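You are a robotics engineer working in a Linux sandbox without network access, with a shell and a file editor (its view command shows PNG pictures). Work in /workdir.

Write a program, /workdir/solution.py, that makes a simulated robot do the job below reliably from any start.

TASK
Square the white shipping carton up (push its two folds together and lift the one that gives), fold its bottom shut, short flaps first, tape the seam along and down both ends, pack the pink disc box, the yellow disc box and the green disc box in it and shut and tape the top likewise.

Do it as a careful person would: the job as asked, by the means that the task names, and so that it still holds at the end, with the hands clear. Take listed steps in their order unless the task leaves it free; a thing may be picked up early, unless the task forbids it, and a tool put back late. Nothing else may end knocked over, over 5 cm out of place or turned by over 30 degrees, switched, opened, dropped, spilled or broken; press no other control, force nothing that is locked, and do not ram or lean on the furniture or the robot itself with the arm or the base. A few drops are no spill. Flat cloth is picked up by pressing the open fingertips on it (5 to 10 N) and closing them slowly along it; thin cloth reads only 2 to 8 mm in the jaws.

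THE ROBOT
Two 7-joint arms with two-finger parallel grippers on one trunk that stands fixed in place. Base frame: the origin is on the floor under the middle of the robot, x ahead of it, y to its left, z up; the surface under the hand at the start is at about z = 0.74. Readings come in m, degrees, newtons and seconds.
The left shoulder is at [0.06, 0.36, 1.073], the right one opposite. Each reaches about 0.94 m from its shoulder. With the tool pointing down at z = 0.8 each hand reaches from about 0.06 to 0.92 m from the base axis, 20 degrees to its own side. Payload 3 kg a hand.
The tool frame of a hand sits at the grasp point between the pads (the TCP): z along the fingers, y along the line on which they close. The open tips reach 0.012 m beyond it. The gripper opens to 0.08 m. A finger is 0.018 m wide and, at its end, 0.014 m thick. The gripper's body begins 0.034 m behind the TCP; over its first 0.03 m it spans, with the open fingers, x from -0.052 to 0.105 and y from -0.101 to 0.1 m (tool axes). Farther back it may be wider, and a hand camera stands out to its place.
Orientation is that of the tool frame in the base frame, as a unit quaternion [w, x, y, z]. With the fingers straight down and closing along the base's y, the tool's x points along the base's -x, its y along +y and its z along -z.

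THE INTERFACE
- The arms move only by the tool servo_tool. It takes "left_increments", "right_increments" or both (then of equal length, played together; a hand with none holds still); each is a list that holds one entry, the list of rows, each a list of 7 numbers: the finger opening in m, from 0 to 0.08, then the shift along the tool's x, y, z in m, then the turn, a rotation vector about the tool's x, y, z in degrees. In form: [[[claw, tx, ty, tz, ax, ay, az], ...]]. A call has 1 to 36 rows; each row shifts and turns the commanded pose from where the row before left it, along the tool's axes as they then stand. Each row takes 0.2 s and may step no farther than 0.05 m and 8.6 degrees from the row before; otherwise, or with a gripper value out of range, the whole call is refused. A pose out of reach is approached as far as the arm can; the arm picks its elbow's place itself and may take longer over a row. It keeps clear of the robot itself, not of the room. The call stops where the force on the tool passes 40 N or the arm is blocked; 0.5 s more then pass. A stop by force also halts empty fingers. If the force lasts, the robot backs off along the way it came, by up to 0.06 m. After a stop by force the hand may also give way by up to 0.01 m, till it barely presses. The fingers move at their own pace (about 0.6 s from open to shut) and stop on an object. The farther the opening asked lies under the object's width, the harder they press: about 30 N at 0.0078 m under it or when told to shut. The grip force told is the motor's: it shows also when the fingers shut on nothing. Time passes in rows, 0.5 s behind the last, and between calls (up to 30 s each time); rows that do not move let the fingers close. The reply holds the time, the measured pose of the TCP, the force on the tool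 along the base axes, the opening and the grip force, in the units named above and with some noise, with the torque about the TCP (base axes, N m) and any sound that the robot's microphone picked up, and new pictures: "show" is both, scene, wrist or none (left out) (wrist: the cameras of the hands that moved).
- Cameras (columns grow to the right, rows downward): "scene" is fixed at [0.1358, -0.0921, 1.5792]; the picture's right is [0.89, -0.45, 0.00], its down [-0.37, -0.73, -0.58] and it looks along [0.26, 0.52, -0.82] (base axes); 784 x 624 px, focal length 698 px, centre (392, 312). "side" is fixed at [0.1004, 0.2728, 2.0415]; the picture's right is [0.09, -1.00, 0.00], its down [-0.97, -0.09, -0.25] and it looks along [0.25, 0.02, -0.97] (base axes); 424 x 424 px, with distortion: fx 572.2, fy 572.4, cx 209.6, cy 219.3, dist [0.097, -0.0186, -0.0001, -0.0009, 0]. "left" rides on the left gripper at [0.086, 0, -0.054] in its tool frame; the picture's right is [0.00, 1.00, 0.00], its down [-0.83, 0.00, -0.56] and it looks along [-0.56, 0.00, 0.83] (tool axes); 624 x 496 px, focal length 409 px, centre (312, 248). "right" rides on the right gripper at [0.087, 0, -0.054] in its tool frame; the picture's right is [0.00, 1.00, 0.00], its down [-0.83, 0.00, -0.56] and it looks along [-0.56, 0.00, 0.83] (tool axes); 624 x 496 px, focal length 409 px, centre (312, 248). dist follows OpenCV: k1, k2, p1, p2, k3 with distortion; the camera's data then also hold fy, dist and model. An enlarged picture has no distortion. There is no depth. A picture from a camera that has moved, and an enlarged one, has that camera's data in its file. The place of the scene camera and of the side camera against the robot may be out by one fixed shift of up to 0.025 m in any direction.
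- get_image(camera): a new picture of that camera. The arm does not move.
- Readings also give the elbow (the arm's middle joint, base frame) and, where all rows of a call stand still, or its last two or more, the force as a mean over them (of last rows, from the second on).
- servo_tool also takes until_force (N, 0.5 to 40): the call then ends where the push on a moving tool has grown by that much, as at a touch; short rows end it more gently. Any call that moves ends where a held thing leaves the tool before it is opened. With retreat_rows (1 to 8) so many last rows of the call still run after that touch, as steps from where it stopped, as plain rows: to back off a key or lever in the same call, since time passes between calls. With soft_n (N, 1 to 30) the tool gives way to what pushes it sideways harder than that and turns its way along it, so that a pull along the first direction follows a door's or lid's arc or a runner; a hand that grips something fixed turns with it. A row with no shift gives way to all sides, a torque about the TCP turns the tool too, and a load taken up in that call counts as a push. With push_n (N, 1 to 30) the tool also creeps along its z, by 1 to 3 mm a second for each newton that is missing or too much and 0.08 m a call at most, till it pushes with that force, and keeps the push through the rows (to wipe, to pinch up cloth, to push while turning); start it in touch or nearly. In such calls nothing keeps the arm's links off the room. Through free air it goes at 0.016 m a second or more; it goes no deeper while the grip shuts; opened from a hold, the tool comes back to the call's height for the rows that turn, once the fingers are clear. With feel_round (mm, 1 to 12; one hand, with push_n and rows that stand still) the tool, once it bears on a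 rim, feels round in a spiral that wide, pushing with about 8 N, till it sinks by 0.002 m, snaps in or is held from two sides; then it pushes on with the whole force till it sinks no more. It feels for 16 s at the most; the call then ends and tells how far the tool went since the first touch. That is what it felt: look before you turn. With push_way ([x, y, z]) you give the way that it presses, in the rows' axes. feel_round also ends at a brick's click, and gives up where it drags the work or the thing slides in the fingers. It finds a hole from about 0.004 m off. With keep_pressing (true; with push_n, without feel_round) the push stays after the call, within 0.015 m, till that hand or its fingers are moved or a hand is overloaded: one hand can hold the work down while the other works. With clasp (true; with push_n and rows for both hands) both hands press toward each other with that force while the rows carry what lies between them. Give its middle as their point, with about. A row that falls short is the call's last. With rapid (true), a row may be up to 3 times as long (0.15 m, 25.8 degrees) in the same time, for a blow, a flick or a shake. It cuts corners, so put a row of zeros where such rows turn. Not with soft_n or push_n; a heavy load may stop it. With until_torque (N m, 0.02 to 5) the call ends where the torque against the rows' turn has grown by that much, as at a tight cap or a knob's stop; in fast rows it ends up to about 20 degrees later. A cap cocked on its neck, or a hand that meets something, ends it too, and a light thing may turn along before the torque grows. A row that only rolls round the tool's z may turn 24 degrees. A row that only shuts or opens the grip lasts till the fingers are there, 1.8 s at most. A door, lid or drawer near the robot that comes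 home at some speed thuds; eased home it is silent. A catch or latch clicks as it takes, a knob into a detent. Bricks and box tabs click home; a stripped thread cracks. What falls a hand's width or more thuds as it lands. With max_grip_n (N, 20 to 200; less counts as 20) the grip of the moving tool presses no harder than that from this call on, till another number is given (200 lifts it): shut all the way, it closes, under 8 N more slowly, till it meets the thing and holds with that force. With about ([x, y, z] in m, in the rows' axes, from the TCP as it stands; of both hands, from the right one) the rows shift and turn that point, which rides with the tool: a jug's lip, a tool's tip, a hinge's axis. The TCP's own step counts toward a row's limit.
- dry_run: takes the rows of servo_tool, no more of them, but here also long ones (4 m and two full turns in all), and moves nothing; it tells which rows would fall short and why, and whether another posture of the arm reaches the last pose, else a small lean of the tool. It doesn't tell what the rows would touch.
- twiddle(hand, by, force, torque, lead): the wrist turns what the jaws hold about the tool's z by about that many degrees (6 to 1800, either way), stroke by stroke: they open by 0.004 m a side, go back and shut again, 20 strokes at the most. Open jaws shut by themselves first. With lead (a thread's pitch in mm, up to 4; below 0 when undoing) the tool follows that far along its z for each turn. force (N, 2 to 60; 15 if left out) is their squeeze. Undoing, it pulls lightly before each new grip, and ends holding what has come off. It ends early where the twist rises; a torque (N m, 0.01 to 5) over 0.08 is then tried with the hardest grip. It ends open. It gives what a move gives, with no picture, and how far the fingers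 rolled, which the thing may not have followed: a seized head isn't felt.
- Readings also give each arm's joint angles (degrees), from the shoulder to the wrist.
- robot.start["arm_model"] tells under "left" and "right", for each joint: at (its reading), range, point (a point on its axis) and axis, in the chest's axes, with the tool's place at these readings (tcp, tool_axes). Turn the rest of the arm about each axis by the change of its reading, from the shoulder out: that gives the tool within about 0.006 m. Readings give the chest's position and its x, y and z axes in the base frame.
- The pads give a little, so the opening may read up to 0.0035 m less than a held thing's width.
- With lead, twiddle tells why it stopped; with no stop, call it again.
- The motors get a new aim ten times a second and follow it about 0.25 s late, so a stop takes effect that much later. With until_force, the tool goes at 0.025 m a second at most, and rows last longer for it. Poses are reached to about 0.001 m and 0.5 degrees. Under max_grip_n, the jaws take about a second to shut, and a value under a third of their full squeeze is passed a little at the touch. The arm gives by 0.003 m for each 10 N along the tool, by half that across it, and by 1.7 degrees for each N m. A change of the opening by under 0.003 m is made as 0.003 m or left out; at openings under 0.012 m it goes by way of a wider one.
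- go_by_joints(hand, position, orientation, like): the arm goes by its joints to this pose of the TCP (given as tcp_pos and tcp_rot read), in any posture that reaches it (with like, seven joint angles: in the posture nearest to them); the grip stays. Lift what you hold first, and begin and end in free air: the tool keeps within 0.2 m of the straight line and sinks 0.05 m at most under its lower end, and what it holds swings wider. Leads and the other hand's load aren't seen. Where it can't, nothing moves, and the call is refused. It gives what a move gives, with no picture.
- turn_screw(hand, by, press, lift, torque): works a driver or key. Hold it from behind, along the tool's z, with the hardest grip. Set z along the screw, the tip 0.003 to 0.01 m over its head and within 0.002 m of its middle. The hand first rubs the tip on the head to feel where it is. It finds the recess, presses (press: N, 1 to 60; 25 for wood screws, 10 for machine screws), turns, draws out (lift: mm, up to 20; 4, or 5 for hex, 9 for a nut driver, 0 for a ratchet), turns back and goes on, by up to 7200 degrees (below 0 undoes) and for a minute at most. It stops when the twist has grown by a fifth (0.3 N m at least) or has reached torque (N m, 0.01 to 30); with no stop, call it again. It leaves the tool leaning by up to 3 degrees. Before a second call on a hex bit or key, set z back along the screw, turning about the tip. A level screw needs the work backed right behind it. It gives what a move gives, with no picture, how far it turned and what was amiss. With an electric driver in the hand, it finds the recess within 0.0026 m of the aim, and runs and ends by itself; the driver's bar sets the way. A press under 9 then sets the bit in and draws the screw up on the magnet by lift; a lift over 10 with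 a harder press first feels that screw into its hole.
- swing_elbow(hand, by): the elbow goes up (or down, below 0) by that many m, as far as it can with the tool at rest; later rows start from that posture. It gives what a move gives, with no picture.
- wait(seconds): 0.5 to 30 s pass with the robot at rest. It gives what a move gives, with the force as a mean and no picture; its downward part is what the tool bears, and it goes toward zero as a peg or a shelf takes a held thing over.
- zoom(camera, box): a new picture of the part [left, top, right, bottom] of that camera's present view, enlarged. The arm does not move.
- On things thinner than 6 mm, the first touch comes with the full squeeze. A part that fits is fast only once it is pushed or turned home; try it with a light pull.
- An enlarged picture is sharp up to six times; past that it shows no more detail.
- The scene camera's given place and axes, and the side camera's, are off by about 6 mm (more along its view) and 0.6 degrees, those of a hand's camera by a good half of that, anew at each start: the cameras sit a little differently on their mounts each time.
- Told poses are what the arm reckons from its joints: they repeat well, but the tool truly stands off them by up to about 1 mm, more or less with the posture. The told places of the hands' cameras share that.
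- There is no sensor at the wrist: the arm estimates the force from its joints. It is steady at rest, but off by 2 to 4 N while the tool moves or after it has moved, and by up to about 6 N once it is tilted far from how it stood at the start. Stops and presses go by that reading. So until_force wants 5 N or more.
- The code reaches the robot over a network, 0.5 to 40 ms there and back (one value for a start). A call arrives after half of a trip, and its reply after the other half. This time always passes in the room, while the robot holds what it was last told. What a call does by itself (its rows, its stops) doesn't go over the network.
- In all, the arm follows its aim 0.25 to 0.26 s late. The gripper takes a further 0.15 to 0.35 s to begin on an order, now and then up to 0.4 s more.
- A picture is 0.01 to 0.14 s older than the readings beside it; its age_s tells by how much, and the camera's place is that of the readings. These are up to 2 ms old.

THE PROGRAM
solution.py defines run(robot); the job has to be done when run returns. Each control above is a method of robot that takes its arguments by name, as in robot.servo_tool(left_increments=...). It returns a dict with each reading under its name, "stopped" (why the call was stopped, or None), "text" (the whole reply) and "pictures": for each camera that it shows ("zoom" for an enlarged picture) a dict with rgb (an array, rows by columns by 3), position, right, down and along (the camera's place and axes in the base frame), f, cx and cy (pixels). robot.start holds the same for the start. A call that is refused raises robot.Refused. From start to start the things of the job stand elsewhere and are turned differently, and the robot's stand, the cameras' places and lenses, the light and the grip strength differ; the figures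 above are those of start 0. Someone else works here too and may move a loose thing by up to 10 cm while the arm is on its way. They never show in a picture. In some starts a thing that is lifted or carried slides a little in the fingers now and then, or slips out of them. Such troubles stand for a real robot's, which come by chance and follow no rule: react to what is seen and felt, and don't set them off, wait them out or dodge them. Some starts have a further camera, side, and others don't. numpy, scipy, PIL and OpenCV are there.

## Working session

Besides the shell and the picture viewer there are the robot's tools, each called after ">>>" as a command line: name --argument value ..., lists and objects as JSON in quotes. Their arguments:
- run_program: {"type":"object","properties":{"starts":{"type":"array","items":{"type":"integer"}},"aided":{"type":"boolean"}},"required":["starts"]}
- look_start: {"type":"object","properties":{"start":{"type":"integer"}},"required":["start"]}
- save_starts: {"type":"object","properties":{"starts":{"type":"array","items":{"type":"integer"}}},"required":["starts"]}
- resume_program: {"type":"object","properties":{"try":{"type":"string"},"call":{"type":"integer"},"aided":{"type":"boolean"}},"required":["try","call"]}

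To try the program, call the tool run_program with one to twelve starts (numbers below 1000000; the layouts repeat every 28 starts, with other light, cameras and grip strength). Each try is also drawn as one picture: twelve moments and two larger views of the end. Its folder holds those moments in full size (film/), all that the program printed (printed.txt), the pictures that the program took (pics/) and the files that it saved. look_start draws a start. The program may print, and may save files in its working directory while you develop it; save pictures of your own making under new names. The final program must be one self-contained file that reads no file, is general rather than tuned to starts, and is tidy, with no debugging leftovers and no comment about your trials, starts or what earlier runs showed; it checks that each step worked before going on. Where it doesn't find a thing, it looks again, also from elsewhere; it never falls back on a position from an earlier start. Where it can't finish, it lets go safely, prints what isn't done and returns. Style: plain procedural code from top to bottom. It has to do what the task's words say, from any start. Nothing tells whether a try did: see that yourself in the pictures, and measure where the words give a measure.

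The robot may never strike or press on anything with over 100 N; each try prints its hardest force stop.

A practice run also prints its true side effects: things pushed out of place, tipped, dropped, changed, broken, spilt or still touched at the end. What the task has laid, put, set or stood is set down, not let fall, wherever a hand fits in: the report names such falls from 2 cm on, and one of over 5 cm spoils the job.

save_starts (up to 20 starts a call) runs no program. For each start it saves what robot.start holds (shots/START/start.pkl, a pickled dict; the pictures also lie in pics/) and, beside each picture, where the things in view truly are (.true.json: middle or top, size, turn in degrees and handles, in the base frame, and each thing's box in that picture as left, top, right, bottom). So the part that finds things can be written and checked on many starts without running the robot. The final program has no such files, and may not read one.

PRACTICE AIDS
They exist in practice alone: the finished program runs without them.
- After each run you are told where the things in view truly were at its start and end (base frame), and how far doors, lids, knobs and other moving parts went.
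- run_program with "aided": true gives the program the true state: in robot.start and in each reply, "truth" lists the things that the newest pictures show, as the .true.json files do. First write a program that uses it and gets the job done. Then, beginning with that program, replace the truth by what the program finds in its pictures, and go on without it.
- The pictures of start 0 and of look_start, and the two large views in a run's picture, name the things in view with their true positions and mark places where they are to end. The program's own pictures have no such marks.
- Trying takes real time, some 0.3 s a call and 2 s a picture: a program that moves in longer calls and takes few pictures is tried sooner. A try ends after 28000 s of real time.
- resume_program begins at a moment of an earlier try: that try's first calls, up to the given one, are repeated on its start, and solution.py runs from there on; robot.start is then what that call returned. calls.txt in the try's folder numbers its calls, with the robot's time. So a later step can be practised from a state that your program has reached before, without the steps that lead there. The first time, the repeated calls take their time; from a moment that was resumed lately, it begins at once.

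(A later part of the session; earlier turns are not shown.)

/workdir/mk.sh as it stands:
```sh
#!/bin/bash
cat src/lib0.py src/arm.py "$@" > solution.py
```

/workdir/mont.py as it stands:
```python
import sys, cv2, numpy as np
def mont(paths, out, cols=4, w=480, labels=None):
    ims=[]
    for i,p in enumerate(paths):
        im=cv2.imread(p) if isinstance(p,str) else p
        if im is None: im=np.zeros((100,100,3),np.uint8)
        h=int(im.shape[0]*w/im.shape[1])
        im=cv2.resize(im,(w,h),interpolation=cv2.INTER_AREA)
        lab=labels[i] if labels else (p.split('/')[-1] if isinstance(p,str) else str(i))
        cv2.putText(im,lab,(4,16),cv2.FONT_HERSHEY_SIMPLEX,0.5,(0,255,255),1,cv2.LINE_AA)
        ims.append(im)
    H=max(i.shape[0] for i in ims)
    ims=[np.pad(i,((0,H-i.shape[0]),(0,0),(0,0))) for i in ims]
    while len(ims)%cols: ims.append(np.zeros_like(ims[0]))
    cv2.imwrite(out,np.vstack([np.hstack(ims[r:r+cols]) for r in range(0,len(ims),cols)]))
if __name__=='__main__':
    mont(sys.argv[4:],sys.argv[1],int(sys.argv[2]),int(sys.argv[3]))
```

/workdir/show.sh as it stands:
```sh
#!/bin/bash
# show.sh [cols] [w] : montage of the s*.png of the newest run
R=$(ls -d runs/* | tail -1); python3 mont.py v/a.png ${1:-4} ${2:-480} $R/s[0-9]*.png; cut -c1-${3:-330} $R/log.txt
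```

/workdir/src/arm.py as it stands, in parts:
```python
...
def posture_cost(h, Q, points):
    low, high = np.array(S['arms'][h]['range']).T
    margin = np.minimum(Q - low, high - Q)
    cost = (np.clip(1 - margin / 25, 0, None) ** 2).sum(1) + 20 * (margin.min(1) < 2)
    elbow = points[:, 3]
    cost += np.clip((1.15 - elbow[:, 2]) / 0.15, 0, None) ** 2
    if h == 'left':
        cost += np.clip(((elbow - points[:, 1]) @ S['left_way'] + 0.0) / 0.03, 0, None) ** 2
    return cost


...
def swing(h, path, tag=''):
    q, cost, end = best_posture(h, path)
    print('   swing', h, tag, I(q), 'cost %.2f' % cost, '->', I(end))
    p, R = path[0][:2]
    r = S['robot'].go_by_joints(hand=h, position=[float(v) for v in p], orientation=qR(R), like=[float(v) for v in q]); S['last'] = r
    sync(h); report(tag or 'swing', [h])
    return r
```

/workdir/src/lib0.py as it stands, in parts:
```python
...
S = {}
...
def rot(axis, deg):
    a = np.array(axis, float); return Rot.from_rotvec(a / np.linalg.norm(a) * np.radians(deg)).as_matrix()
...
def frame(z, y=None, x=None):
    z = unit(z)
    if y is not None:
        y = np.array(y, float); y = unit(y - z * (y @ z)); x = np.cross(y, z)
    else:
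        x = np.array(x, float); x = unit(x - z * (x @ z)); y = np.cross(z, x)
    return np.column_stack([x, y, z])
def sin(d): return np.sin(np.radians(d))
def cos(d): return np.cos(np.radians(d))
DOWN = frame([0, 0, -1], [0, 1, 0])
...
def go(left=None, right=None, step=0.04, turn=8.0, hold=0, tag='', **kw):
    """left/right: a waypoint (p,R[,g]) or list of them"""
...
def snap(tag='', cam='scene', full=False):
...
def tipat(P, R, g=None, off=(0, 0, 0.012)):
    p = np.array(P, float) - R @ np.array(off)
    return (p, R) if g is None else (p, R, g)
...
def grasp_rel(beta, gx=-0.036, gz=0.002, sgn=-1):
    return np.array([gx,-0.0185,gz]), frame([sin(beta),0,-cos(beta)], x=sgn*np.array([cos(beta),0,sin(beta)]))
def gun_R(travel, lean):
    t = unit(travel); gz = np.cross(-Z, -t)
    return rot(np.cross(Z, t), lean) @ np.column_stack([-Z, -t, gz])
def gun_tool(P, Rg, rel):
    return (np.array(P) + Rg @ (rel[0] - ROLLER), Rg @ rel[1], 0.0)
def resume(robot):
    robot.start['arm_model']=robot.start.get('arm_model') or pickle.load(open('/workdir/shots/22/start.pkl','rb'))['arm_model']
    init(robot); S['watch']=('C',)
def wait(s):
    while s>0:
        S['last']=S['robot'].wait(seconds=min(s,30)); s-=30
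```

View /workdir/v/a.png

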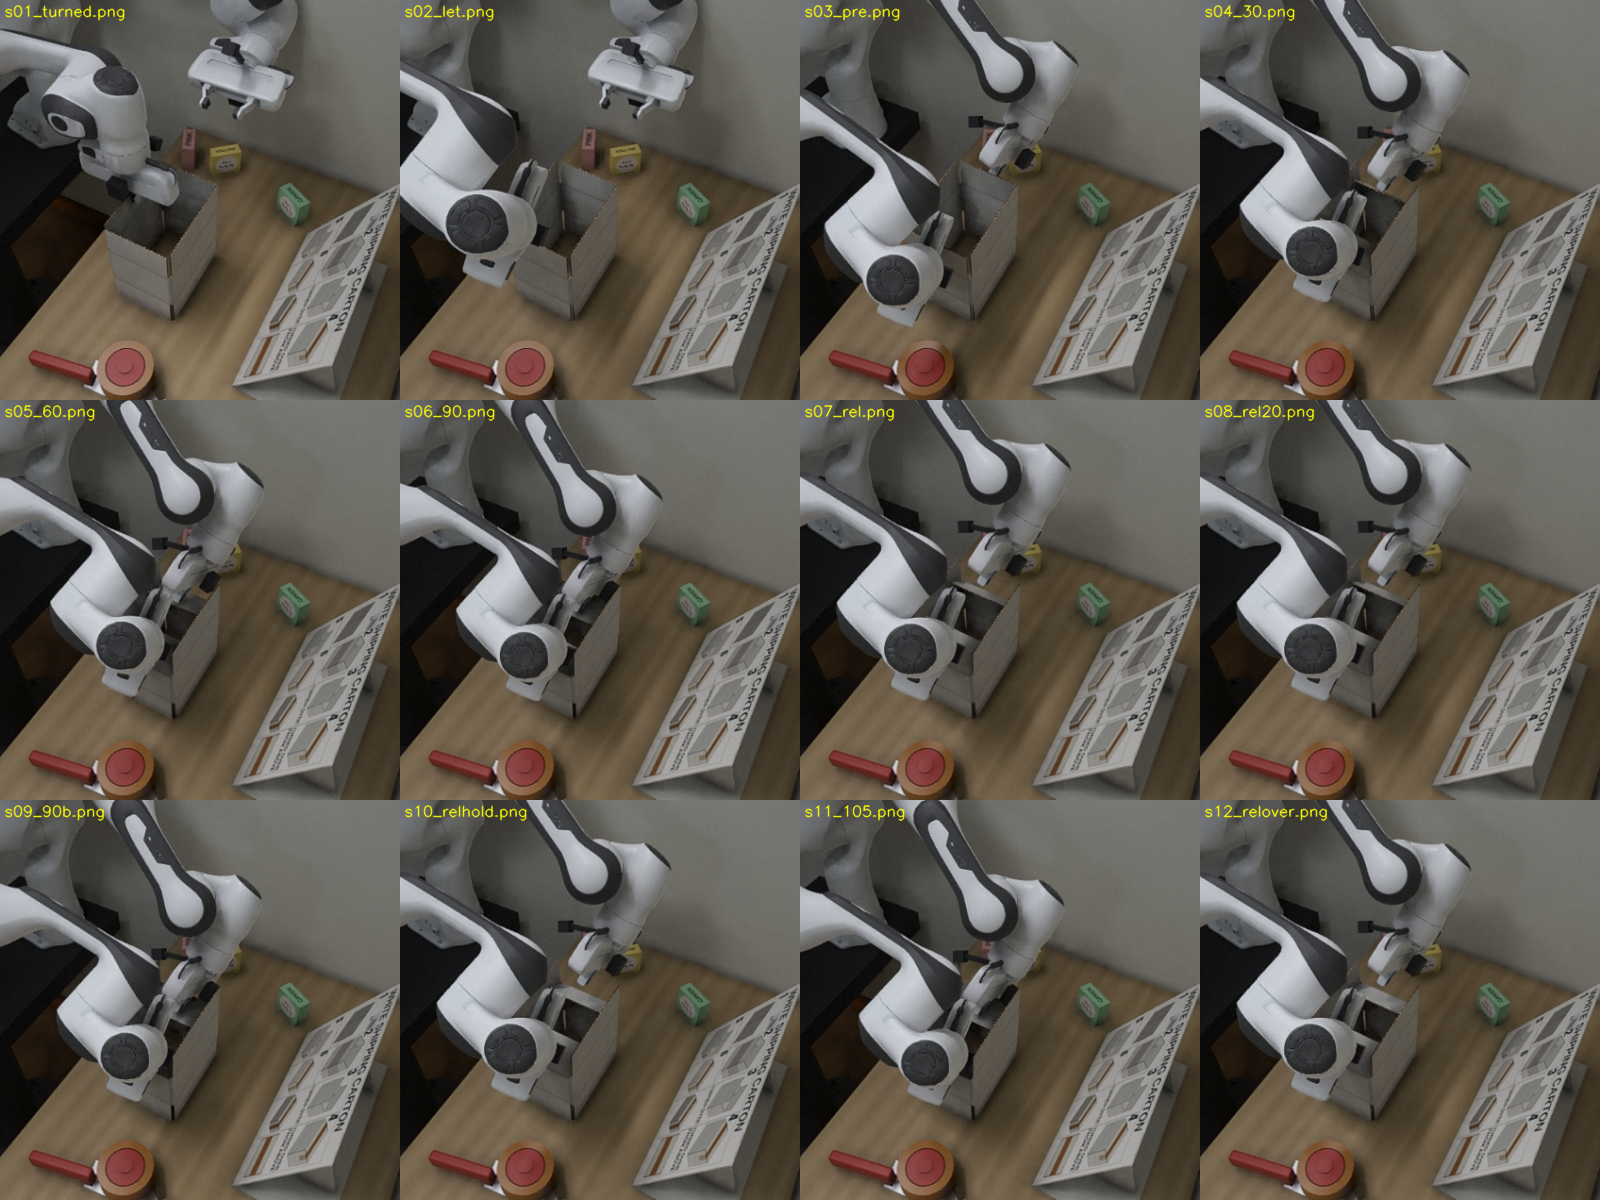

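```bash
cd /workdir; python3 - <<'EOF'
s=open('src/arm.py').read()
s=s.replace("""/ 0.03, 0, None) ** 2
    return cost""","""/ 0.03, 0, None) ** 2
    cost += np.clip((0.3 - np.abs(elbow[:, 1])) / 0.08, 0, None) ** 2
    return cost""")
open('src/arm.py','w').write(s)
EOF
tail -3 runs/025_start22/calls.txt
cat > src/e8.py <<'EOF'
def run(robot):
    resume(robot); S['joints']=1
    c2=np.array([0.571,0.081,0.91])
    go(left=(S['left'][0]+0.17*Z,None),right=(S['right'][0]+0.17*Z-0.1*Y,None))
    def fold(s,phi,r=0.05,dz=0):
        d=-s*X; tau=10 if s>0 else 50
        R=frame(-Z*cos(tau)+d*sin(tau),x=-d)
        H=c2-0.0715*d
        P=H+r*(sin(phi)*d+cos(phi)*Z)+0.011*(sin(phi)*Z-cos(phi)*d)
        return tipat(P+dz*Z,R,0.06,off=(0,0,0.003))
    swing('right',[fold(-1,-25,dz=0.17),fold(-1,-25),fold(-1,90)])
    swing('left',[fold(1,-25,dz=0.17),fold(1,-25),fold(1,90)])
    def both(l,tag,**k):
        r=go([fold(1,*a) for a in l],[fold(-1,*a) for a in l],hold=2,tag=tag,**k); snap(tag,'side'); return r['stopped']
    both([(-25,0.05,0.1),(-25,)],'pre'); S['joints']=0
    for a0 in range(-15,90,15):
        if both([(a,) for a in range(a0,a0+16,5)],str(a0+15)) or abs(S['last']['left_ft_force'][0])>20: break
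    both([(20,0.06)],'rel')
EOF
./mk.sh src/e8.py
```

```text
76 227.5 s get_image
77 228.9 s servo_tool
78 228.9 s get_image
```

>>> resume_program --try "025_start22" --call 77 --aided true

```text
start 22: the program ran to its end; ended at 244 s after 11 calls; force stops 1, the hardest at 43 N; side effects: order back bottom is still touched; order front bottom is still touched; picture: runs/026_start22/film.png
truly, at the start (base frame, m): white shipping carton middle [0.57, 0.19, 0.741], turned -90.0 degrees; disc box middle [0.439, 0.422, 0.778], turned 115.0 degrees; white shipping carton inside top [0.525, 0.19, 0.813], turned -90.0 degrees; disc box middle [0.542, 0.429, 0.778], turned 42.0 degrees; disc box middle [0.754, 0.37, 0.778], turned 150.0 degrees; white shipping carton back bottom flap middle [0.485, 0.05, 0.75], turned to 0.0 degrees (shut 90.0, open 0.0); white shipping carton right bottom flap middle [0.488, 0.02, 0.744], turned to -0.0 degrees (shut 90.0, open 0.0); white shipping carton back wall middle [0.57, 0.05, 0.75], turned to 178.0 degrees (shut 90.0, open 0.0); white shipping carton right wall middle [0.57, 0.02, 0.744], turned to 2.0 degrees (shut 90.0, open 0.0); white shipping carton back top flap middle [0.655, 0.05, 0.75], turned to 0.0 degrees (shut 90.0, open 0.0); white shipping carton right top flap middle [0.652, 0.02, 0.744], turned to -0.0 degrees (shut 90.0, open 0.0); red tape gun middle [0.589, -0.186, 0.769], turned 10.0 degrees; white shipping carton front bottom flap middle [0.485, 0.19, 0.741], turned to 0.0 degrees (shut 90.0, open 0.0); white shipping carton left bottom flap middle [0.488, 0.22, 0.747], turned to 0.0 degrees (shut 90.0, open 0.0); white shipping carton left wall middle [0.57, 0.22,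 0.747], turned to 2.0 degrees (shut 90.0, open 0.0); white shipping carton front top flap middle [0.655, 0.19, 0.741], turned to 0.0 degrees (shut 90.0, open 0.0)
truly, at the end (base frame, m): white shipping carton middle [0.643, 0.078, 0.86], turned 90.0 degrees; disc box middle [0.439, 0.422, 0.778], turned 115.0 degrees; white shipping carton inside top [0.572, 0.078, 0.905], turned 90.0 degrees; disc box middle [0.542, 0.429, 0.778], turned 42.0 degrees; disc box middle [0.754, 0.37, 0.778], turned 150.0 degrees; white shipping carton back bottom flap middle [0.503, 0.078, 0.946], turned to 5.7 degrees (shut 90.0, open 0.0); white shipping carton front bottom flap middle [0.64, 0.078, 0.946], turned to 5.6 degrees (shut 90.0, open 0.0); white shipping carton right bottom flap middle [0.571, 0.149, 0.925], turned to 60.2 degrees (shut 90.0, open 0.0); white shipping carton back wall middle [0.5, 0.078, 0.861], turned to 90.1 degrees (shut 90.0, open 0.0); white shipping carton left bottom flap middle [0.572, 0.008, 0.923], turned to 62.7 degrees (shut 90.0, open 0.0); white shipping carton right wall middle [0.571, 0.18, 0.861], turned to 89.9 degrees (shut 90.0, open 0.0); white shipping carton left wall middle [0.572, -0.024, 0.861], turned to 89.9 degrees (shut 90.0, open 0.0); white shipping carton back top flap middle [0.501, 0.078, 0.775], turned to 1.2 degrees (shut 90.0, open 0.0); white shipping carton front top flap middle [0.642, 0.078, 0.775], turned to 1.1 degrees (shut 90.0, open 0.0); white shipping carton right top flap middle [0.571, 0.18, 0.778], turned to 0.1 degrees (shut 90.0, open 0.0); white shipping carton left top flap middle [0.572, -0.024, 0.778], turned to 0.0 degrees (shut 90.0, open 0.0)
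truly, parts that move: white shipping carton back bottom flap turns from 90 (shut) to 0 (open) degrees: 0 at the start, -0.2 to 6 on the way, 5.7 at the end; white shipping carton right bottom flap turns from 90 (shut) to 0 (open) degrees: -0 at the start, -0 to 107 on the way, 60.2 at the end; white shipping carton back wall turns from 90 (shut) to 0 (open) degrees: 178 at the start, 90 to 178 on the way, 90.1 at the end; white shipping carton right wall turns from 90 (shut) to 0 (open) degrees: 2 at the start, 2 to 90 on the way, 89.9 at the end; white shipping carton back top flap turns from 90 (shut) to 0 (open) degrees: 0 at the start, -0.4 to 1.8 on the way, 1.2 at the end; white shipping carton right top flap turns from 90 (shut) to 0 (open) degrees: -0 at the start, -0 to 0.1 on the way, 0.1 at the end; white shipping carton front bottom flap turns from 90 (shut) to 0 (open) degrees: 0 at the start, -2.6 to 5.8 on the way, 5.6 at the end; white shipping carton left bottom flap turns from 90 (shut) to 0 (open) degrees: 0 at the start, 0 to 113.3 on the way, 62.7 at the end
```

```bash
cd /workdir; ./show.sh 4 400 260
```

```text
   swing right  -23,-14,73,126,-48,34,88 cost 5.44 -> -81,-40,120,120,-52,7,106
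[swing] t=233.6 | R p=466,81,1122 e=0,0,0 F=1,1,0 g=0.0 q=-24,-14,74,126,-48,34,88 el=4,-26,138
   swing left  14,31,14,67,-2,92,-154 cost 0.03 -> 13,24,14,107,-2,58,-152
[swing] t=237.9 | L p=674,81,1123 e=0,0,0 F=0,-1,1 g=0.0 q=17,31,10,66,-1,93,-154 el=28,28,130
[pre] t=239.8 | L p=674,80,954 e=0,-1,0 F=1,-1,1 q=15,34,10,86,-2,69,-155 el=29,28,129 | R p=466,82,953 e=-1,1,1 F=1,0,0 q=-60,-34,107,131,-48,12,105 el=3,-15,132
   <pre> lbf=63 rbf=60 lw=88 rw=88 | C [0.643, 0.079, 0.86] yaw 90.0 tilt 90 [0.811, 0.91]
[0] t=241.5 | L p=655,80,964 e=1,-1,1 F=2,0,1 | R p=485,81,963 e=-1,0,1 F=-1,0,1
   <0> fbf=2 bbf=2 lbf=63 rbf=60 lw=88 rw=88 | C [0.643, 0.079, 0.86] yaw 90.0 tilt 90 [0.811, 0.91]
[15] t=243.3 | L p=650,83,970 e=10,2,6 F=27,-1,2 | R p=489,85,964 e=-10,4,1 F=-26,0,3
   <15> bbf=6 fbf=6 rbf=60 lbf=63 rw=90 lw=90 | C [0.643, 0.079, 0.86] yaw 90.0 tilt 90 [0.811, 0.91]
[rel] t=244.2 | L p=650,85,981 e=0,0,0 F=3,0,1 | R p=489,88,972 e=0,0,0 F=-5,-1,2
     !! stopped in row 3 (left hand): the force on the tool passed its limit at 43 N (the readings are from after the 
   <rel> bbf=6 fbf=6 rbf=60 lbf=63 rw=90 lw=90 | C [0.643, 0.078, 0.86] yaw 90.0 tilt 90 [0.811, 0.91]
```

```bash
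cd /workdir; cat src/e3.py | head -30; python3 - <<'EOF'
s=open('src/arm.py').read()
s=s.replace("(0.3 - np.abs(elbow[:, 1])) / 0.08","(0.26 - np.abs(elbow[:, 1])) / 0.12")
open('src/arm.py','w').write(s)
EOF
cat > src/e8.py <<'EOF'
def run(robot):
    resume(robot); S['joints']=1
    c1=np.array([0.571,0.080,0.91]); c=np.array([0.55,0.05,0.91])
    go(left=(S['left'][0]+0.17*Z,None),right=(S['right'][0]+0.17*Z-0.1*Y,None))
    RH=frame(-Z,x=Y)
    swing('left',[(np.array([0.45,0.33,1.13]),RH),(c+0.03*Y+0.15*Z,RH),(c+0.03*Y,RH)])
    def pin(t,dz=0,g=0.0):
        Q=rot(Z,90*t-90); return (c1+(c-c1)*t+Q@(-0.0715*Y)+(0.058+dz)*Z,Q@rot(Z,180)@DOWN,g)
    swing('right',[pin(0,0.15),pin(0),pin(.5),pin(1)])
    go(right=[pin(0,0.05,0.04),pin(0,0,0.04)],step=0.02); go(right=pin(0),hold=5,tag='pinch')
    go(right=[pin(t) for t in np.linspace(0,1,16)],hold=2,tag='turned'); snap('turned','side')
    def fold(s,phi,r=0.05,dz=0):
        d=-s*Y; tau=30 if s>0 else 45
        R=frame(-Z*cos(tau)+d*sin(tau),x=-d)
        H=c-0.0715*d
        P=H+r*(sin(phi)*d+cos(phi)*Z)+0.011*(sin(phi)*Z-cos(phi)*d)
        return tipat(P+dz*Z,R,0.08,off=(0,0,0.003))
    go(right=pin(1,0,0.04),hold=4); go(right=pin(1,0.15,0.04))
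    swing('right',[fold(-1,-40,0.1,dz=0.12),fold(-1,-25),fold(-1,90)])
    go(left=[tipat(c+0.03*Y+0.15*Z,RH,0.08),tipat(c+0.03*Y+0.05*Z,RH,0.08)],right=[fold(-1,-40,0.1,dz=0.05),fold(-1,-25)],hold=2,tag='above')
    go(left=tipat(c+0.03*Y-0.004*Z,RH,0.08),step=0.006,hold=3,tag='shorts'); snap('shorts','side'); S['joints']=0
    for a0 in range(0,90,30):
        go(right=[fold(-1,a) for a in range(a0,a0+31,10)],hold=3,tag='A%d'%(a0+30)); snap('A','side')
    go(left=[tipat(c+0.03*Y+0.09*Z,RH,0.08),fold(1,-25,dz=0.05),fold(1,-25)],step=0.02,hold=2,tag='preB'); snap('preB','side')
    for a0 in range(0,90,30):
        go(left=[fold(1,a) for a in range(a0,a0+31,10)],hold=3,tag='B%d'%(a0+30)); snap('B','side')
    go(fold(1,90,dz=-0.003),fold(-1,90,dz=-0.003),hold=3,tag='press'); snap('press','side')
    wait(20)
    go([fold(1,a,0.06) for a in (70,45,20)],[fold(-1,a,0.06) for a in (70,45,20)],hold=2,tag='rel'); snap('rel','side')
EOF
./mk.sh src/e8.py
```

```text
def run(robot):
    init(robot); S['watch']=('red tape gun',); S['joints']=0
    G = np.array([0.589,-0.186,0.769]); Rg = rot(Z,10)
    rel = grasp_rel(12, gx=-0.035)
    p, R = G + Rg@rel[0], Rg@rel[1]
    go(([0.4,0.42,1.1],DOWN), (p+0.1*Z, R, 0.045))
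    go(right=(p, R), step=0.015, tag='at')
    go(right=(p,R,0.0), hold=4, tag='grip')
    go(right=(p+0.03*Z,R), step=0.005, hold=2, tag='lift')
    go(right=(p+0.2*Z,R), step=0.012, tag='lift')
    t = unit([-1,0,0])
    go(right=gun_tool([0.62,0.10,0.85], gun_R(t,0), rel), turn=4, tag='up', hold=2)
    go(left=cam_pose([0.55,0.36,0.98],[0.60,0.10,0.76],[1,0,0])); snap('up','left')
    for lean, d in ((-25,1),(-37,1),(30,1),(0,-1),(55,1)):
        x0 = 0.62 if d>0 else 0.55
        go(right=gun_tool([x0,0.10,0.80], gun_R(t,lean), rel), step=0.01, turn=4)
        go(right=gun_tool([x0,0.10,0.77], gun_R(t,lean), rel), step=0.01, hold=2, tag='near')
        go(right=gun_tool([x0,0.10,0.75], gun_R(t,lean), rel), step=0.002, until_force=5, tag='touch %d'%lean)
        p,R,_=S['right']
        go(right=(p-0.005*Z,R), hold=10, tag='press'); snap('press%d'%lean,'left')
        go(right=(p-0.005*Z+0.06*d*t,R), step=0.005, hold=2, tag='roll'); snap('roll%d'%lean,'left')
        go(right=(p+0.02*Z+0.06*d*t,R), step=0.005, hold=2, tag='lift'); snap('lift%d'%lean,'left')
```

>>> resume_program --try "025_start22" --call 77 --aided true

```text
start 22: the program ran to its end; ended at 294 s after 32 calls; force stops 2, the hardest at 41 N; side effects: none; picture: runs/027_start22/film.png
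truly, at the start (base frame, m): white shipping carton middle [0.57, 0.19, 0.741], turned -90.0 degrees; disc box middle [0.439, 0.422, 0.778], turned 115.0 degrees; white shipping carton inside top [0.525, 0.19, 0.813], turned -90.0 degrees; disc box middle [0.542, 0.429, 0.778], turned 42.0 degrees; disc box middle [0.754, 0.37, 0.778], turned 150.0 degrees; white shipping carton back bottom flap middle [0.485, 0.05, 0.75], turned to 0.0 degrees (shut 90.0, open 0.0); white shipping carton right bottom flap middle [0.488, 0.02, 0.744], turned to -0.0 degrees (shut 90.0, open 0.0); white shipping carton back wall middle [0.57, 0.05, 0.75], turned to 178.0 degrees (shut 90.0, open 0.0); white shipping carton right wall middle [0.57, 0.02, 0.744], turned to 2.0 degrees (shut 90.0, open 0.0); white shipping carton back top flap middle [0.655, 0.05, 0.75], turned to 0.0 degrees (shut 90.0, open 0.0); white shipping carton right top flap middle [0.652, 0.02, 0.744], turned to -0.0 degrees (shut 90.0, open 0.0); red tape gun middle [0.589, -0.186, 0.769], turned 10.0 degrees; white shipping carton front bottom flap middle [0.485, 0.19, 0.741], turned to 0.0 degrees (shut 90.0, open 0.0); white shipping carton left bottom flap middle [0.488, 0.22, 0.747], turned to 0.0 degrees (shut 90.0, open 0.0); white shipping carton left wall middle [0.57, 0.22, 0.747], turned to 2.0 degrees (shut 90.0, open 0.0); white shipping carton front top flap middle [0.655, 0.19, 0.741], turned to 0.0 degrees (shut 90.0, open 0.0)
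truly, at the end (base frame, m): white shipping carton middle [0.56, 0.186, 0.86], turned -180.0 degrees; disc box middle [0.439, 0.422, 0.778], turned 115.0 degrees; white shipping carton inside top [0.56, 0.115, 0.905], turned -180.0 degrees; disc box middle [0.542, 0.429, 0.778], turned 42.0 degrees; disc box middle [0.754, 0.37, 0.778], turned 150.0 degrees; white shipping carton back bottom flap middle [0.558, 0.044, 0.946], turned to 1.1 degrees (shut 90.0, open 0.0); white shipping carton front bottom flap middle [0.56, 0.183, 0.946], turned to 5.5 degrees (shut 90.0, open 0.0); white shipping carton right bottom flap middle [0.488, 0.114, 0.925], turned to 60.1 degrees (shut 90.0, open 0.0); white shipping carton left bottom flap middle [0.629, 0.115, 0.922], turned to 65.0 degrees (shut 90.0, open 0.0); white shipping carton back wall middle [0.558, 0.043, 0.86], turned to 90.6 degrees (shut 90.0, open 0.0); white shipping carton right wall middle [0.458, 0.115, 0.86], turned to 89.4 degrees (shut 90.0, open 0.0); white shipping carton left wall middle [0.661, 0.115, 0.86], turned to 89.4 degrees (shut 90.0, open 0.0); white shipping carton back top flap middle [0.558, 0.043, 0.775], turned to -0.4 degrees (shut 90.0, open 0.0); white shipping carton front top flap middle [0.56, 0.186, 0.775], turned to 0.8 degrees (shut 90.0, open 0.0); white shipping carton right top flap middle [0.458, 0.115, 0.778], turned to 0.1 degrees (shut 90.0, open 0.0); white shipping carton left top flap middle [0.661, 0.115, 0.778], turned to 0.0 degrees (shut 90.0, open 0.0)
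truly, parts that move: white shipping carton back bottom flap turns from 90 (shut) to 0 (open) degrees: 0 at the start, -13.3 to 12.8 on the way, 1.1 at the end; white shipping carton right bottom flap turns from 90 (shut) to 0 (open) degrees: -0 at the start, -0 to 98.1 on the way, 60.1 at the end; white shipping carton back wall turns from 90 (shut) to 0 (open) degrees: 178 at the start, 90.3 to 178 on the way, 90.6 at the end; white shipping carton right wall turns from 90 (shut) to 0 (open) degrees: 2 at the start, 2 to 89.7 on the way, 89.4 at the end; white shipping carton back top flap turns from 90 (shut) to 0 (open) degrees: 0 at the start, -0.4 to 4.9 on the way, -0.4 at the end; white shipping carton right top flap turns from 90 (shut) to 0 (open) degrees: -0 at the start, -0 to 0.1 on the way, 0.1 at the end; white shipping carton front bottom flap turns from 90 (shut) to 0 (open) degrees: 0 at the start, -1.4 to 16.1 on the way, 5.5 at the end; white shipping carton left bottom flap turns from 90 (shut) to 0 (open) degrees: 0 at the start, 0 to 98.5 on the way, 65 at the end
```

```bash
cd /workdir; ./show.sh 4 400 260
```

```text
   swing left  1,-30,3,140,2,70,-87 cost 0.00 -> 10,16,19,124,-8,41,-55
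[swing] t=233.0 | L p=450,330,1130 e=0,0,0 F=0,-2,1 g=0.0 q=1,-30,3,140,1,70,-87 el=-3,36,139
   swing right  -15,28,73,96,-28,77,-27 cost 0.00 -> -32,47,79,112,-51,67,-113
[swing] t=236.0 | R p=499,80,1118 e=0,0,0 F=0,0,0 g=0.0 q=-14,27,71,96,-26,76,-29 el=24,-32,134
[pinch] t=240.2 | R p=500,80,969 e=0,0,1 F=1,-1,1 g=2.5 q=-9,35,62,107,-36,60,-22 el=28,-32,131
[turned] t=244.4 | R p=550,-21,969 e=0,0,1 F=-1,-2,1 g=2.8 q=-32,45,77,112,-49,66,-114 el=30,-42,128
   <turned> rbf=60 lbf=63 rw=87 lw=87 | C [0.555, 0.122, 0.86] yaw 180.0 tilt 90 [0.811, 0.91]
   swing right  -68,68,101,129,-39,46,-40 cost 0.00 -> -40,67,73,123,-52,22,-34
[swing] t=250.2 | R p=550,-96,1102 e=0,0,0 F=-1,-2,-2 q=-68,67,101,129,-38,46,-41 el=24,-59,121
[above] t=253.1 | L p=551,80,972 e=1,0,0 F=1,0,0 q=12,10,18,122,-4,49,-57 el=18,31,137 | R p=550,-54,953 e=0,1,0 F=0,-2,-1 q=-56,67,80,131,-47,28,-42 el=29,-56,118
[shorts] t=256.1 | L p=550,80,919 e=0,0,1 F=0,-1,5 q=12,15,18,124,-7,42,-55 el=21,30,136
   <shorts> rbf=91 lbf=91 rw=87 lw=87 | C [0.554, 0.122, 0.86] yaw 180.0 tilt 90 [0.811, 0.91]
[A30] t=258.0 | R p=550,-9,962 e=0,-1,1 F=0,-6,0
   <A> bbf=13 rbf=95 lbf=95 rw=87 lw=87 ftf=6 | C [0.554, 0.135, 0.86] yaw 180.0 tilt 87 [0.81, 0.909]
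[A60] t=259.9 | R p=550,10,948 e=0,-4,1 F=0,-14,0
   <A> rbf=97 lbf=97 fbf=7 rw=87 lw=87 ftf=15 | C [0.555, 0.162, 0.856] yaw -180.0 tilt 84 [0.806, 0.906]
[A90] t=261.9 | R p=551,22,922 e=1,-4,-1 F=0,-15,-4
   <A> bbf=-13 rbf=98 lbf=98 fbf=16 rw=87 lw=87 ftf=10 | C [0.555, 0.176, 0.858] yaw 180.0 tilt 85 [0.809, 0.908]
[preB] t=265.2 | L p=550,154,954 e=0,0,0 F=2,-1,0
   <preB> fbf=2 rbf=62 lbf=65 rw=88 lw=88 ftf=3 | C [0.554, 0.203, 0.86] yaw -176.0 tilt 90 [0.811, 0.91]
[B30] t=267.1 | L p=550,107,961 e=0,0,0 F=2,1,1
   <B> rbf=60 lbf=65 fbf=2 rw=88 lw=88 ftf=3 | C [0.554, 0.203, 0.86] yaw -176.0 tilt 90 [0.811, 0.91]
[B60] t=269.1 | L p=551,86,949 e=1,1,2 F=1,2,5
   <B> rbf=64 lbf=68 fbf=7 rw=90 lw=90 ftf=2 | C [0.557, 0.187, 0.86] yaw -179.0 tilt 90 [0.811, 0.91]
[B90] t=270.6 | L p=554,81,944 e=0,0,0 F=3,3,5
     !! stopped in row 5 (left hand): the force on the tool passed its limit at 41 N (the readings are from after the 
   <B> bbf=3 rbf=69 lbf=72 fbf=8 rw=90 lw=90 btf=5 | C [0.56, 0.181, 0.861] yaw -179.0 tilt 90 [0.811, 0.91]
[press] t=271.6 | L p=555,78,937 e=0,0,0 F=3,1,1 | R p=551,20,922 e=0,0,0 F=0,-4,-1
     !! stopped in row 3 (left hand): the force on the tool passed its limit at 40 N (the readings are from after the 
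   <press> bbf=2 rbf=76 lbf=80 fbf=14 rw=90 lw=90 btf=3 | C [0.563, 0.181, 0.864] yaw -179.0 tilt 92 [0.815, 0.914]
[rel] t=293.6 | L p=550,112,973 e=0,-1,0 F=2,-3,-1 | R p=550,-13,972 e=0,0,0 F=0,-2,-1
   <rel> fbf=6 rbf=60 lbf=65 rw=89 lw=89 | C [0.56, 0.186, 0.86] yaw -180.0 tilt 90 [0.811, 0.91]
```

View /workdir/v/a.png

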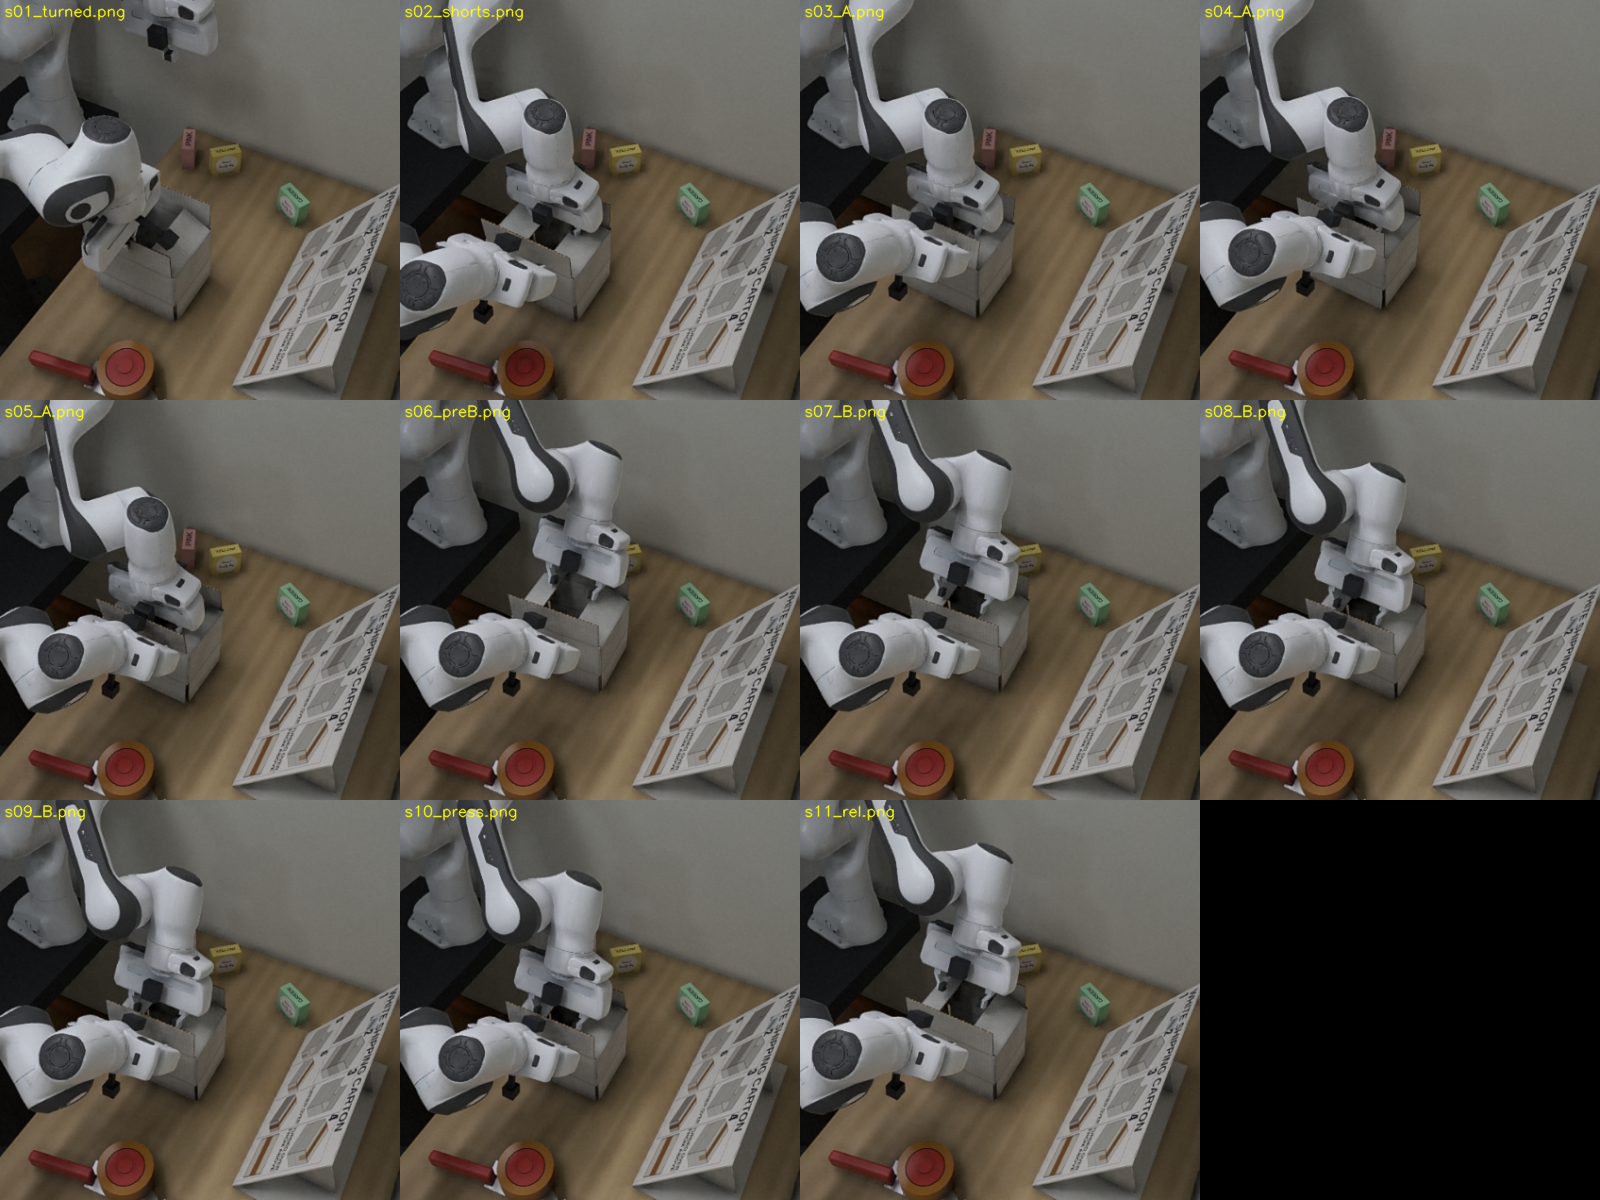

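```bash
cd /workdir; grep -n "" runs/027_start22/calls.txt | sed -n 86,94p; cat > src/e8.py <<'EOF'
def run(robot):
    resume(robot); S['joints']=0
    c=np.array([0.554,0.0505,0.91])
    RH=frame(-Z,x=Y)
    def at(s,a,h,tau=45):
        d=-s*Y
        return tipat(c+(a-0.0715)*d+h*Z,frame(-Z*cos(tau)+d*sin(tau),x=-d),0.08)
    P=[(-0.03,0.069),(0.002,0.069),(0.014,0.061),(0.026,0.050),(0.038,0.035),(0.046,0.022),(0.048,0.0085)]
    go(left=tipat(c+0.038*Y+0.05*Z,RH,0.08),right=at(-1,*P[0]),hold=2,tag='above')
    go(left=tipat(c+0.038*Y-0.006*Z,RH,0.08),step=0.006,hold=3,tag='shorts'); snap('shorts','side')
    for p in P[1:]:
        go(right=at(-1,*p),hold=3,step=0.005,tag='A'); snap('A','side')
    go(left=[tipat(c+0.038*Y+0.1*Z,RH,0.08),at(1,-0.03,0.11),at(1,*P[0])],step=0.02,hold=2,tag='preB'); snap('preB','side')
    for p in P[1:]:
        r=go(left=at(1,*p),hold=3,step=0.005,tag='B'); snap('B','side')
        if r['stopped']: return
    go(at(1,0.048,0.005),at(-1,0.048,0.005),hold=3,tag='press'); snap('press','side')
    wait(20)
    go([at(1,*p) for p in P[::-1]],[at(-1,*p) for p in P[::-1]],hold=2,tag='rel'); snap('rel','side')
EOF
./mk.sh src/e8.py
```

```text
86:86 247.6 s servo_tool
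87:87 250.2 s go_by_joints
88:88 253.1 s servo_tool
89:89 256.1 s servo_tool
90:90 256.1 s get_image
91:91 258.0 s servo_tool
92:92 258.0 s get_image
93:93 259.9 s servo_tool
94:94 259.9 s get_image
```

>>> resume_program --try "027_start22" --call 88 --aided true

```text
start 22: the program ran to its end; ended at 309 s after 34 calls; force stops 0; side effects: none; picture: runs/028_start22/film.png
truly, at the start (base frame, m): white shipping carton middle [0.57, 0.19, 0.741], turned -90.0 degrees; disc box middle [0.439, 0.422, 0.778], turned 115.0 degrees; white shipping carton inside top [0.525, 0.19, 0.813], turned -90.0 degrees; disc box middle [0.542, 0.429, 0.778], turned 42.0 degrees; disc box middle [0.754, 0.37, 0.778], turned 150.0 degrees; white shipping carton back bottom flap middle [0.485, 0.05, 0.75], turned to 0.0 degrees (shut 90.0, open 0.0); white shipping carton right bottom flap middle [0.488, 0.02, 0.744], turned to -0.0 degrees (shut 90.0, open 0.0); white shipping carton back wall middle [0.57, 0.05, 0.75], turned to 178.0 degrees (shut 90.0, open 0.0); white shipping carton right wall middle [0.57, 0.02, 0.744], turned to 2.0 degrees (shut 90.0, open 0.0); white shipping carton back top flap middle [0.655, 0.05, 0.75], turned to 0.0 degrees (shut 90.0, open 0.0); white shipping carton right top flap middle [0.652, 0.02, 0.744], turned to -0.0 degrees (shut 90.0, open 0.0); red tape gun middle [0.589, -0.186, 0.769], turned 10.0 degrees; white shipping carton front bottom flap middle [0.485, 0.19, 0.741], turned to 0.0 degrees (shut 90.0, open 0.0); white shipping carton left bottom flap middle [0.488, 0.22, 0.747], turned to 0.0 degrees (shut 90.0, open 0.0); white shipping carton left wall middle [0.57, 0.22, 0.747], turned to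 2.0 degrees (shut 90.0, open 0.0); white shipping carton front top flap middle [0.655, 0.19, 0.741], turned to 0.0 degrees (shut 90.0, open 0.0)
truly, at the end (base frame, m): white shipping carton middle [0.553, 0.122, 0.86], turned 180.0 degrees; disc box middle [0.439, 0.422, 0.778], turned 115.0 degrees; white shipping carton inside top [0.553, 0.05, 0.905], turned 180.0 degrees; disc box middle [0.542, 0.429, 0.778], turned 42.0 degrees; disc box middle [0.754, 0.37, 0.778], turned 150.0 degrees; white shipping carton front bottom flap middle [0.553, 0.094, 0.932], turned to 52.9 degrees (shut 90.0, open 0.0); white shipping carton back bottom flap middle [0.547, 0.007, 0.932], turned to 52.9 degrees (shut 90.0, open 0.0); white shipping carton back wall middle [0.547, -0.021, 0.86], turned to 92.5 degrees (shut 90.0, open 0.0); white shipping carton left bottom flap middle [0.616, 0.052, 0.908], turned to 88.7 degrees (shut 90.0, open 0.0); white shipping carton right bottom flap middle [0.484, 0.049, 0.908], turned to 88.7 degrees (shut 90.0, open 0.0); white shipping carton left wall middle [0.652, 0.05, 0.86], turned to 87.5 degrees (shut 90.0, open 0.0); white shipping carton right wall middle [0.448, 0.051, 0.86], turned to 87.5 degrees (shut 90.0, open 0.0); white shipping carton back top flap middle [0.547, -0.02, 0.775], turned to 0.9 degrees (shut 90.0, open 0.0); white shipping carton front top flap middle [0.553, 0.121, 0.775], turned to 1.3 degrees (shut 90.0, open 0.0); white shipping carton left top flap middle [0.652, 0.05, 0.778], turned to 0.0 degrees (shut 90.0, open 0.0); red tape gun middle [0.589, -0.186, 0.769], turned 10.0 degrees
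truly, parts that move: white shipping carton back bottom flap turns from 90 (shut) to 0 (open) degrees: 0 at the start, -0.8 to 90.3 on the way, 52.9 at the end; white shipping carton right bottom flap turns from 90 (shut) to 0 (open) degrees: -0 at the start, -0 to 93.9 on the way, 88.7 at the end; white shipping carton back wall turns from 90 (shut) to 0 (open) degrees: 178 at the start, 92.5 to 178 on the way, 92.5 at the end; white shipping carton right wall turns from 90 (shut) to 0 (open) degrees: 2 at the start, 2 to 87.5 on the way, 87.5 at the end; white shipping carton back top flap turns from 90 (shut) to 0 (open) degrees: 0 at the start, 0 to 1.8 on the way, 0.9 at the end; white shipping carton right top flap turns from 90 (shut) to 0 (open) degrees: -0 at the start, -0 to 0.1 on the way, 0.1 at the end; white shipping carton front bottom flap turns from 90 (shut) to 0 (open) degrees: 0 at the start, -1.4 to 90.3 on the way, 52.9 at the end; white shipping carton left bottom flap turns from 90 (shut) to 0 (open) degrees: 0 at the start, 0 to 94.4 on the way, 88.7 at the end
```

```bash
cd /workdir; ./show.sh 4 400 260
```

```text
[above] t=254.2 | L p=554,89,972 e=-1,0,0 F=0,-2,0 | R p=554,-60,987 e=0,0,0 F=1,-1,-1
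[shorts] t=257.4 | L p=554,89,917 e=0,0,1 F=0,0,5
   <shorts> lbf=94 rbf=94 lw=87 rw=87 | C [0.554, 0.122, 0.86] yaw 180.0 tilt 90 [0.811, 0.91]
[A] t=259.9 | R p=555,-28,988 e=1,-1,0 F=1,-2,-2
   <A> bbf=4 lbf=94 rbf=94 lw=87 rw=87 | C [0.554, 0.122, 0.86] yaw 180.0 tilt 90 [0.811, 0.91]
[A] t=261.6 | R p=555,-16,983 e=1,-1,4 F=0,-3,7
   <A> bbf=15 lbf=94 rbf=94 lw=87 rw=87 | C [0.554, 0.122, 0.86] yaw 180.0 tilt 90 [0.811, 0.91]
[A] t=263.6 | R p=555,-4,970 e=1,-1,2 F=1,-4,2
   <A> bbf=29 lbf=94 rbf=94 lw=87 rw=87 | C [0.554, 0.123, 0.86] yaw 180.0 tilt 90 [0.811, 0.91]
[A] t=265.5 | R p=554,8,956 e=0,-1,3 F=-1,-3,5
   <A> bbf=46 lbf=94 rbf=94 lw=87 rw=87 ftf=2 | C [0.554, 0.123, 0.86] yaw 180.0 tilt 90 [0.811, 0.91]
[A] t=267.5 | R p=554,16,942 e=0,0,2 F=0,-2,3
   <A> bbf=68 lbf=94 rbf=94 lw=87 rw=87 | C [0.554, 0.123, 0.86] yaw 180.0 tilt 90 [0.811, 0.91]
[A] t=269.2 | R p=554,19,929 e=0,0,2 F=2,0,2
   <A> bbf=86 lbf=94 rbf=94 lw=87 rw=87 | C [0.554, 0.122, 0.86] yaw 180.0 tilt 90 [0.811, 0.91]
[preB] t=273.1 | L p=553,161,987 e=-1,0,0 F=2,-2,0
   <preB> bbf=87 lbf=89 rbf=90 lw=87 rw=87 | C [0.554, 0.122, 0.86] yaw 180.0 tilt 90 [0.811, 0.91]
[B] t=275.7 | L p=554,130,988 e=0,1,0 F=3,1,0
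   <B> bbf=87 fbf=4 lbf=89 rbf=90 lw=87 rw=87 | C [0.554, 0.122, 0.86] yaw 180.0 tilt 90 [0.811, 0.91]
[B] t=277.4 | L p=554,118,983 e=0,2,3 F=3,2,11
   <B> bbf=87 fbf=15 lbf=89 rbf=90 lw=87 rw=87 | C [0.554, 0.122, 0.86] yaw 180.0 tilt 90 [0.811, 0.91]
[B] t=279.4 | L p=554,106,970 e=0,2,2 F=3,2,3
   <B> bbf=88 fbf=29 lbf=89 rbf=90 lw=87 rw=87 btf=2 | C [0.554, 0.121, 0.86] yaw 180.0 tilt 90 [0.811, 0.91]
[B] t=281.3 | L p=554,94,956 e=0,2,2 F=2,2,5
   <B> bbf=88 fbf=46 lbf=89 rbf=90 lw=87 rw=87 btf=2 | C [0.554, 0.121, 0.86] yaw 180.0 tilt 90 [0.811, 0.91]
[B] t=283.2 | L p=554,85,942 e=0,1,2 F=4,1,6
   <B> bbf=88 fbf=68 lbf=89 rbf=90 lw=87 rw=87 | C [0.554, 0.122, 0.86] yaw 180.0 tilt 90 [0.811, 0.91]
[B] t=285.0 | L p=554,83,929 e=0,0,2 F=2,-2,4
   <B> fbf=86 bbf=88 lbf=90 rbf=90 lw=87 rw=87 | C [0.554, 0.122, 0.86] yaw 180.0 tilt 90 [0.811, 0.91]
[press] t=286.3 | L p=554,82,926 e=0,0,2 F=2,-3,7 | R p=554,19,926 e=0,0,2 F=0,0,5
   <press> fbf=90 bbf=90 lbf=90 rbf=90 lw=87 rw=87 | C [0.554, 0.122, 0.86] yaw 180.0 tilt 90 [0.811, 0.91]
[rel] t=309.2 | L p=554,161,987 e=0,0,0 F=2,-2,0 | R p=554,-60,987 e=0,0,0 F=-1,-3,-1
   <rel> fbf=53 bbf=53 lbf=89 rbf=89 lw=88 rw=88 | C [0.553, 0.122, 0.86] yaw 180.0 tilt 90 [0.811, 0.91]
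```

```bash
cd /workdir; tail -2 runs/028_start22/calls.txt; cat > src/e9.py <<'EOF'
def run(robot):
    resume(robot); S['joints']=1
    c=np.array([0.55,0.0505,0.9115]); t=-X
    G = np.array([0.589,-0.186,0.769]); Rg = rot(Z,10)
    rel = grasp_rel(12, gx=-0.035)
    p, R = G + Rg@rel[0], Rg@rel[1]
    go(left=(S['left'][0]+0.1*Z,None),right=(S['right'][0]+0.08*Z-0.1*Y,None))
    RH=frame(-Z*cos(40)+X*sin(40),x=-X)
    def hold(dz): return tipat(c-0.075*X+dz*Z,RH,0.045,off=(0.009,0,0.012))
    go(left=[hold(0.14),hold(0.06)],tag='above')
    go(left=hold(0),step=0.008,hold=3,tag='hold'); go(left=hold(-0.004),step=0.002,hold=3,tag='hold'); snap('hold','side')
    def gun(a,h,psi): return gun_tool(c+a*t+h*Z,gun_R(t,psi),rel)
    swing('right',[(p+0.15*Z,R),(p,R),(p+0.25*Z,R),gun(-0.15,0.08,-30),gun(-0.115,-0.05,-30),gun(0,0.012,0),gun(0.115,0.012,60),gun(0.115,-0.05,60)])
    go(right=(p+0.1*Z,R,0.045)); go(right=(p, R), step=0.015, tag='at')
    go(right=(p,R,0.0), hold=4, tag='grip')
    go(right=(p+0.03*Z,R), step=0.005, hold=2); go(right=(p+0.28*Z,R), step=0.012, tag='lift')
    go(right=gun(-0.15,0.08,-30),turn=4,step=0.02,tag='up')
    go(right=gun(-0.13,-0.05,-30),step=0.015,hold=2,tag='near'); snap('near','side'); S['joints']=0
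    go(right=gun(-0.111,-0.05,-30),step=0.003,hold=5,tag='press'); snap('press','side')
    go(right=gun(-0.111,0,-30),step=0.005,hold=2,tag='roll'); snap('roll','side')
    go(right=[gun(-0.1025-0.0085*cos(a),0.0085*sin(a),-30) for a in (30,60,90)],step=0.005,hold=2,tag='corner'); snap('corner','side')
    go(right=gun(-0.05,0.0085,-10),step=0.005,hold=2,tag='top'); snap('top','side')
    go(right=gun(0.01,0.0085,0),step=0.005,hold=2,tag='top'); snap('top','side')
EOF
./mk.sh src/e9.py
```

```text
121 309.2 s servo_tool
122 309.2 s get_image
```

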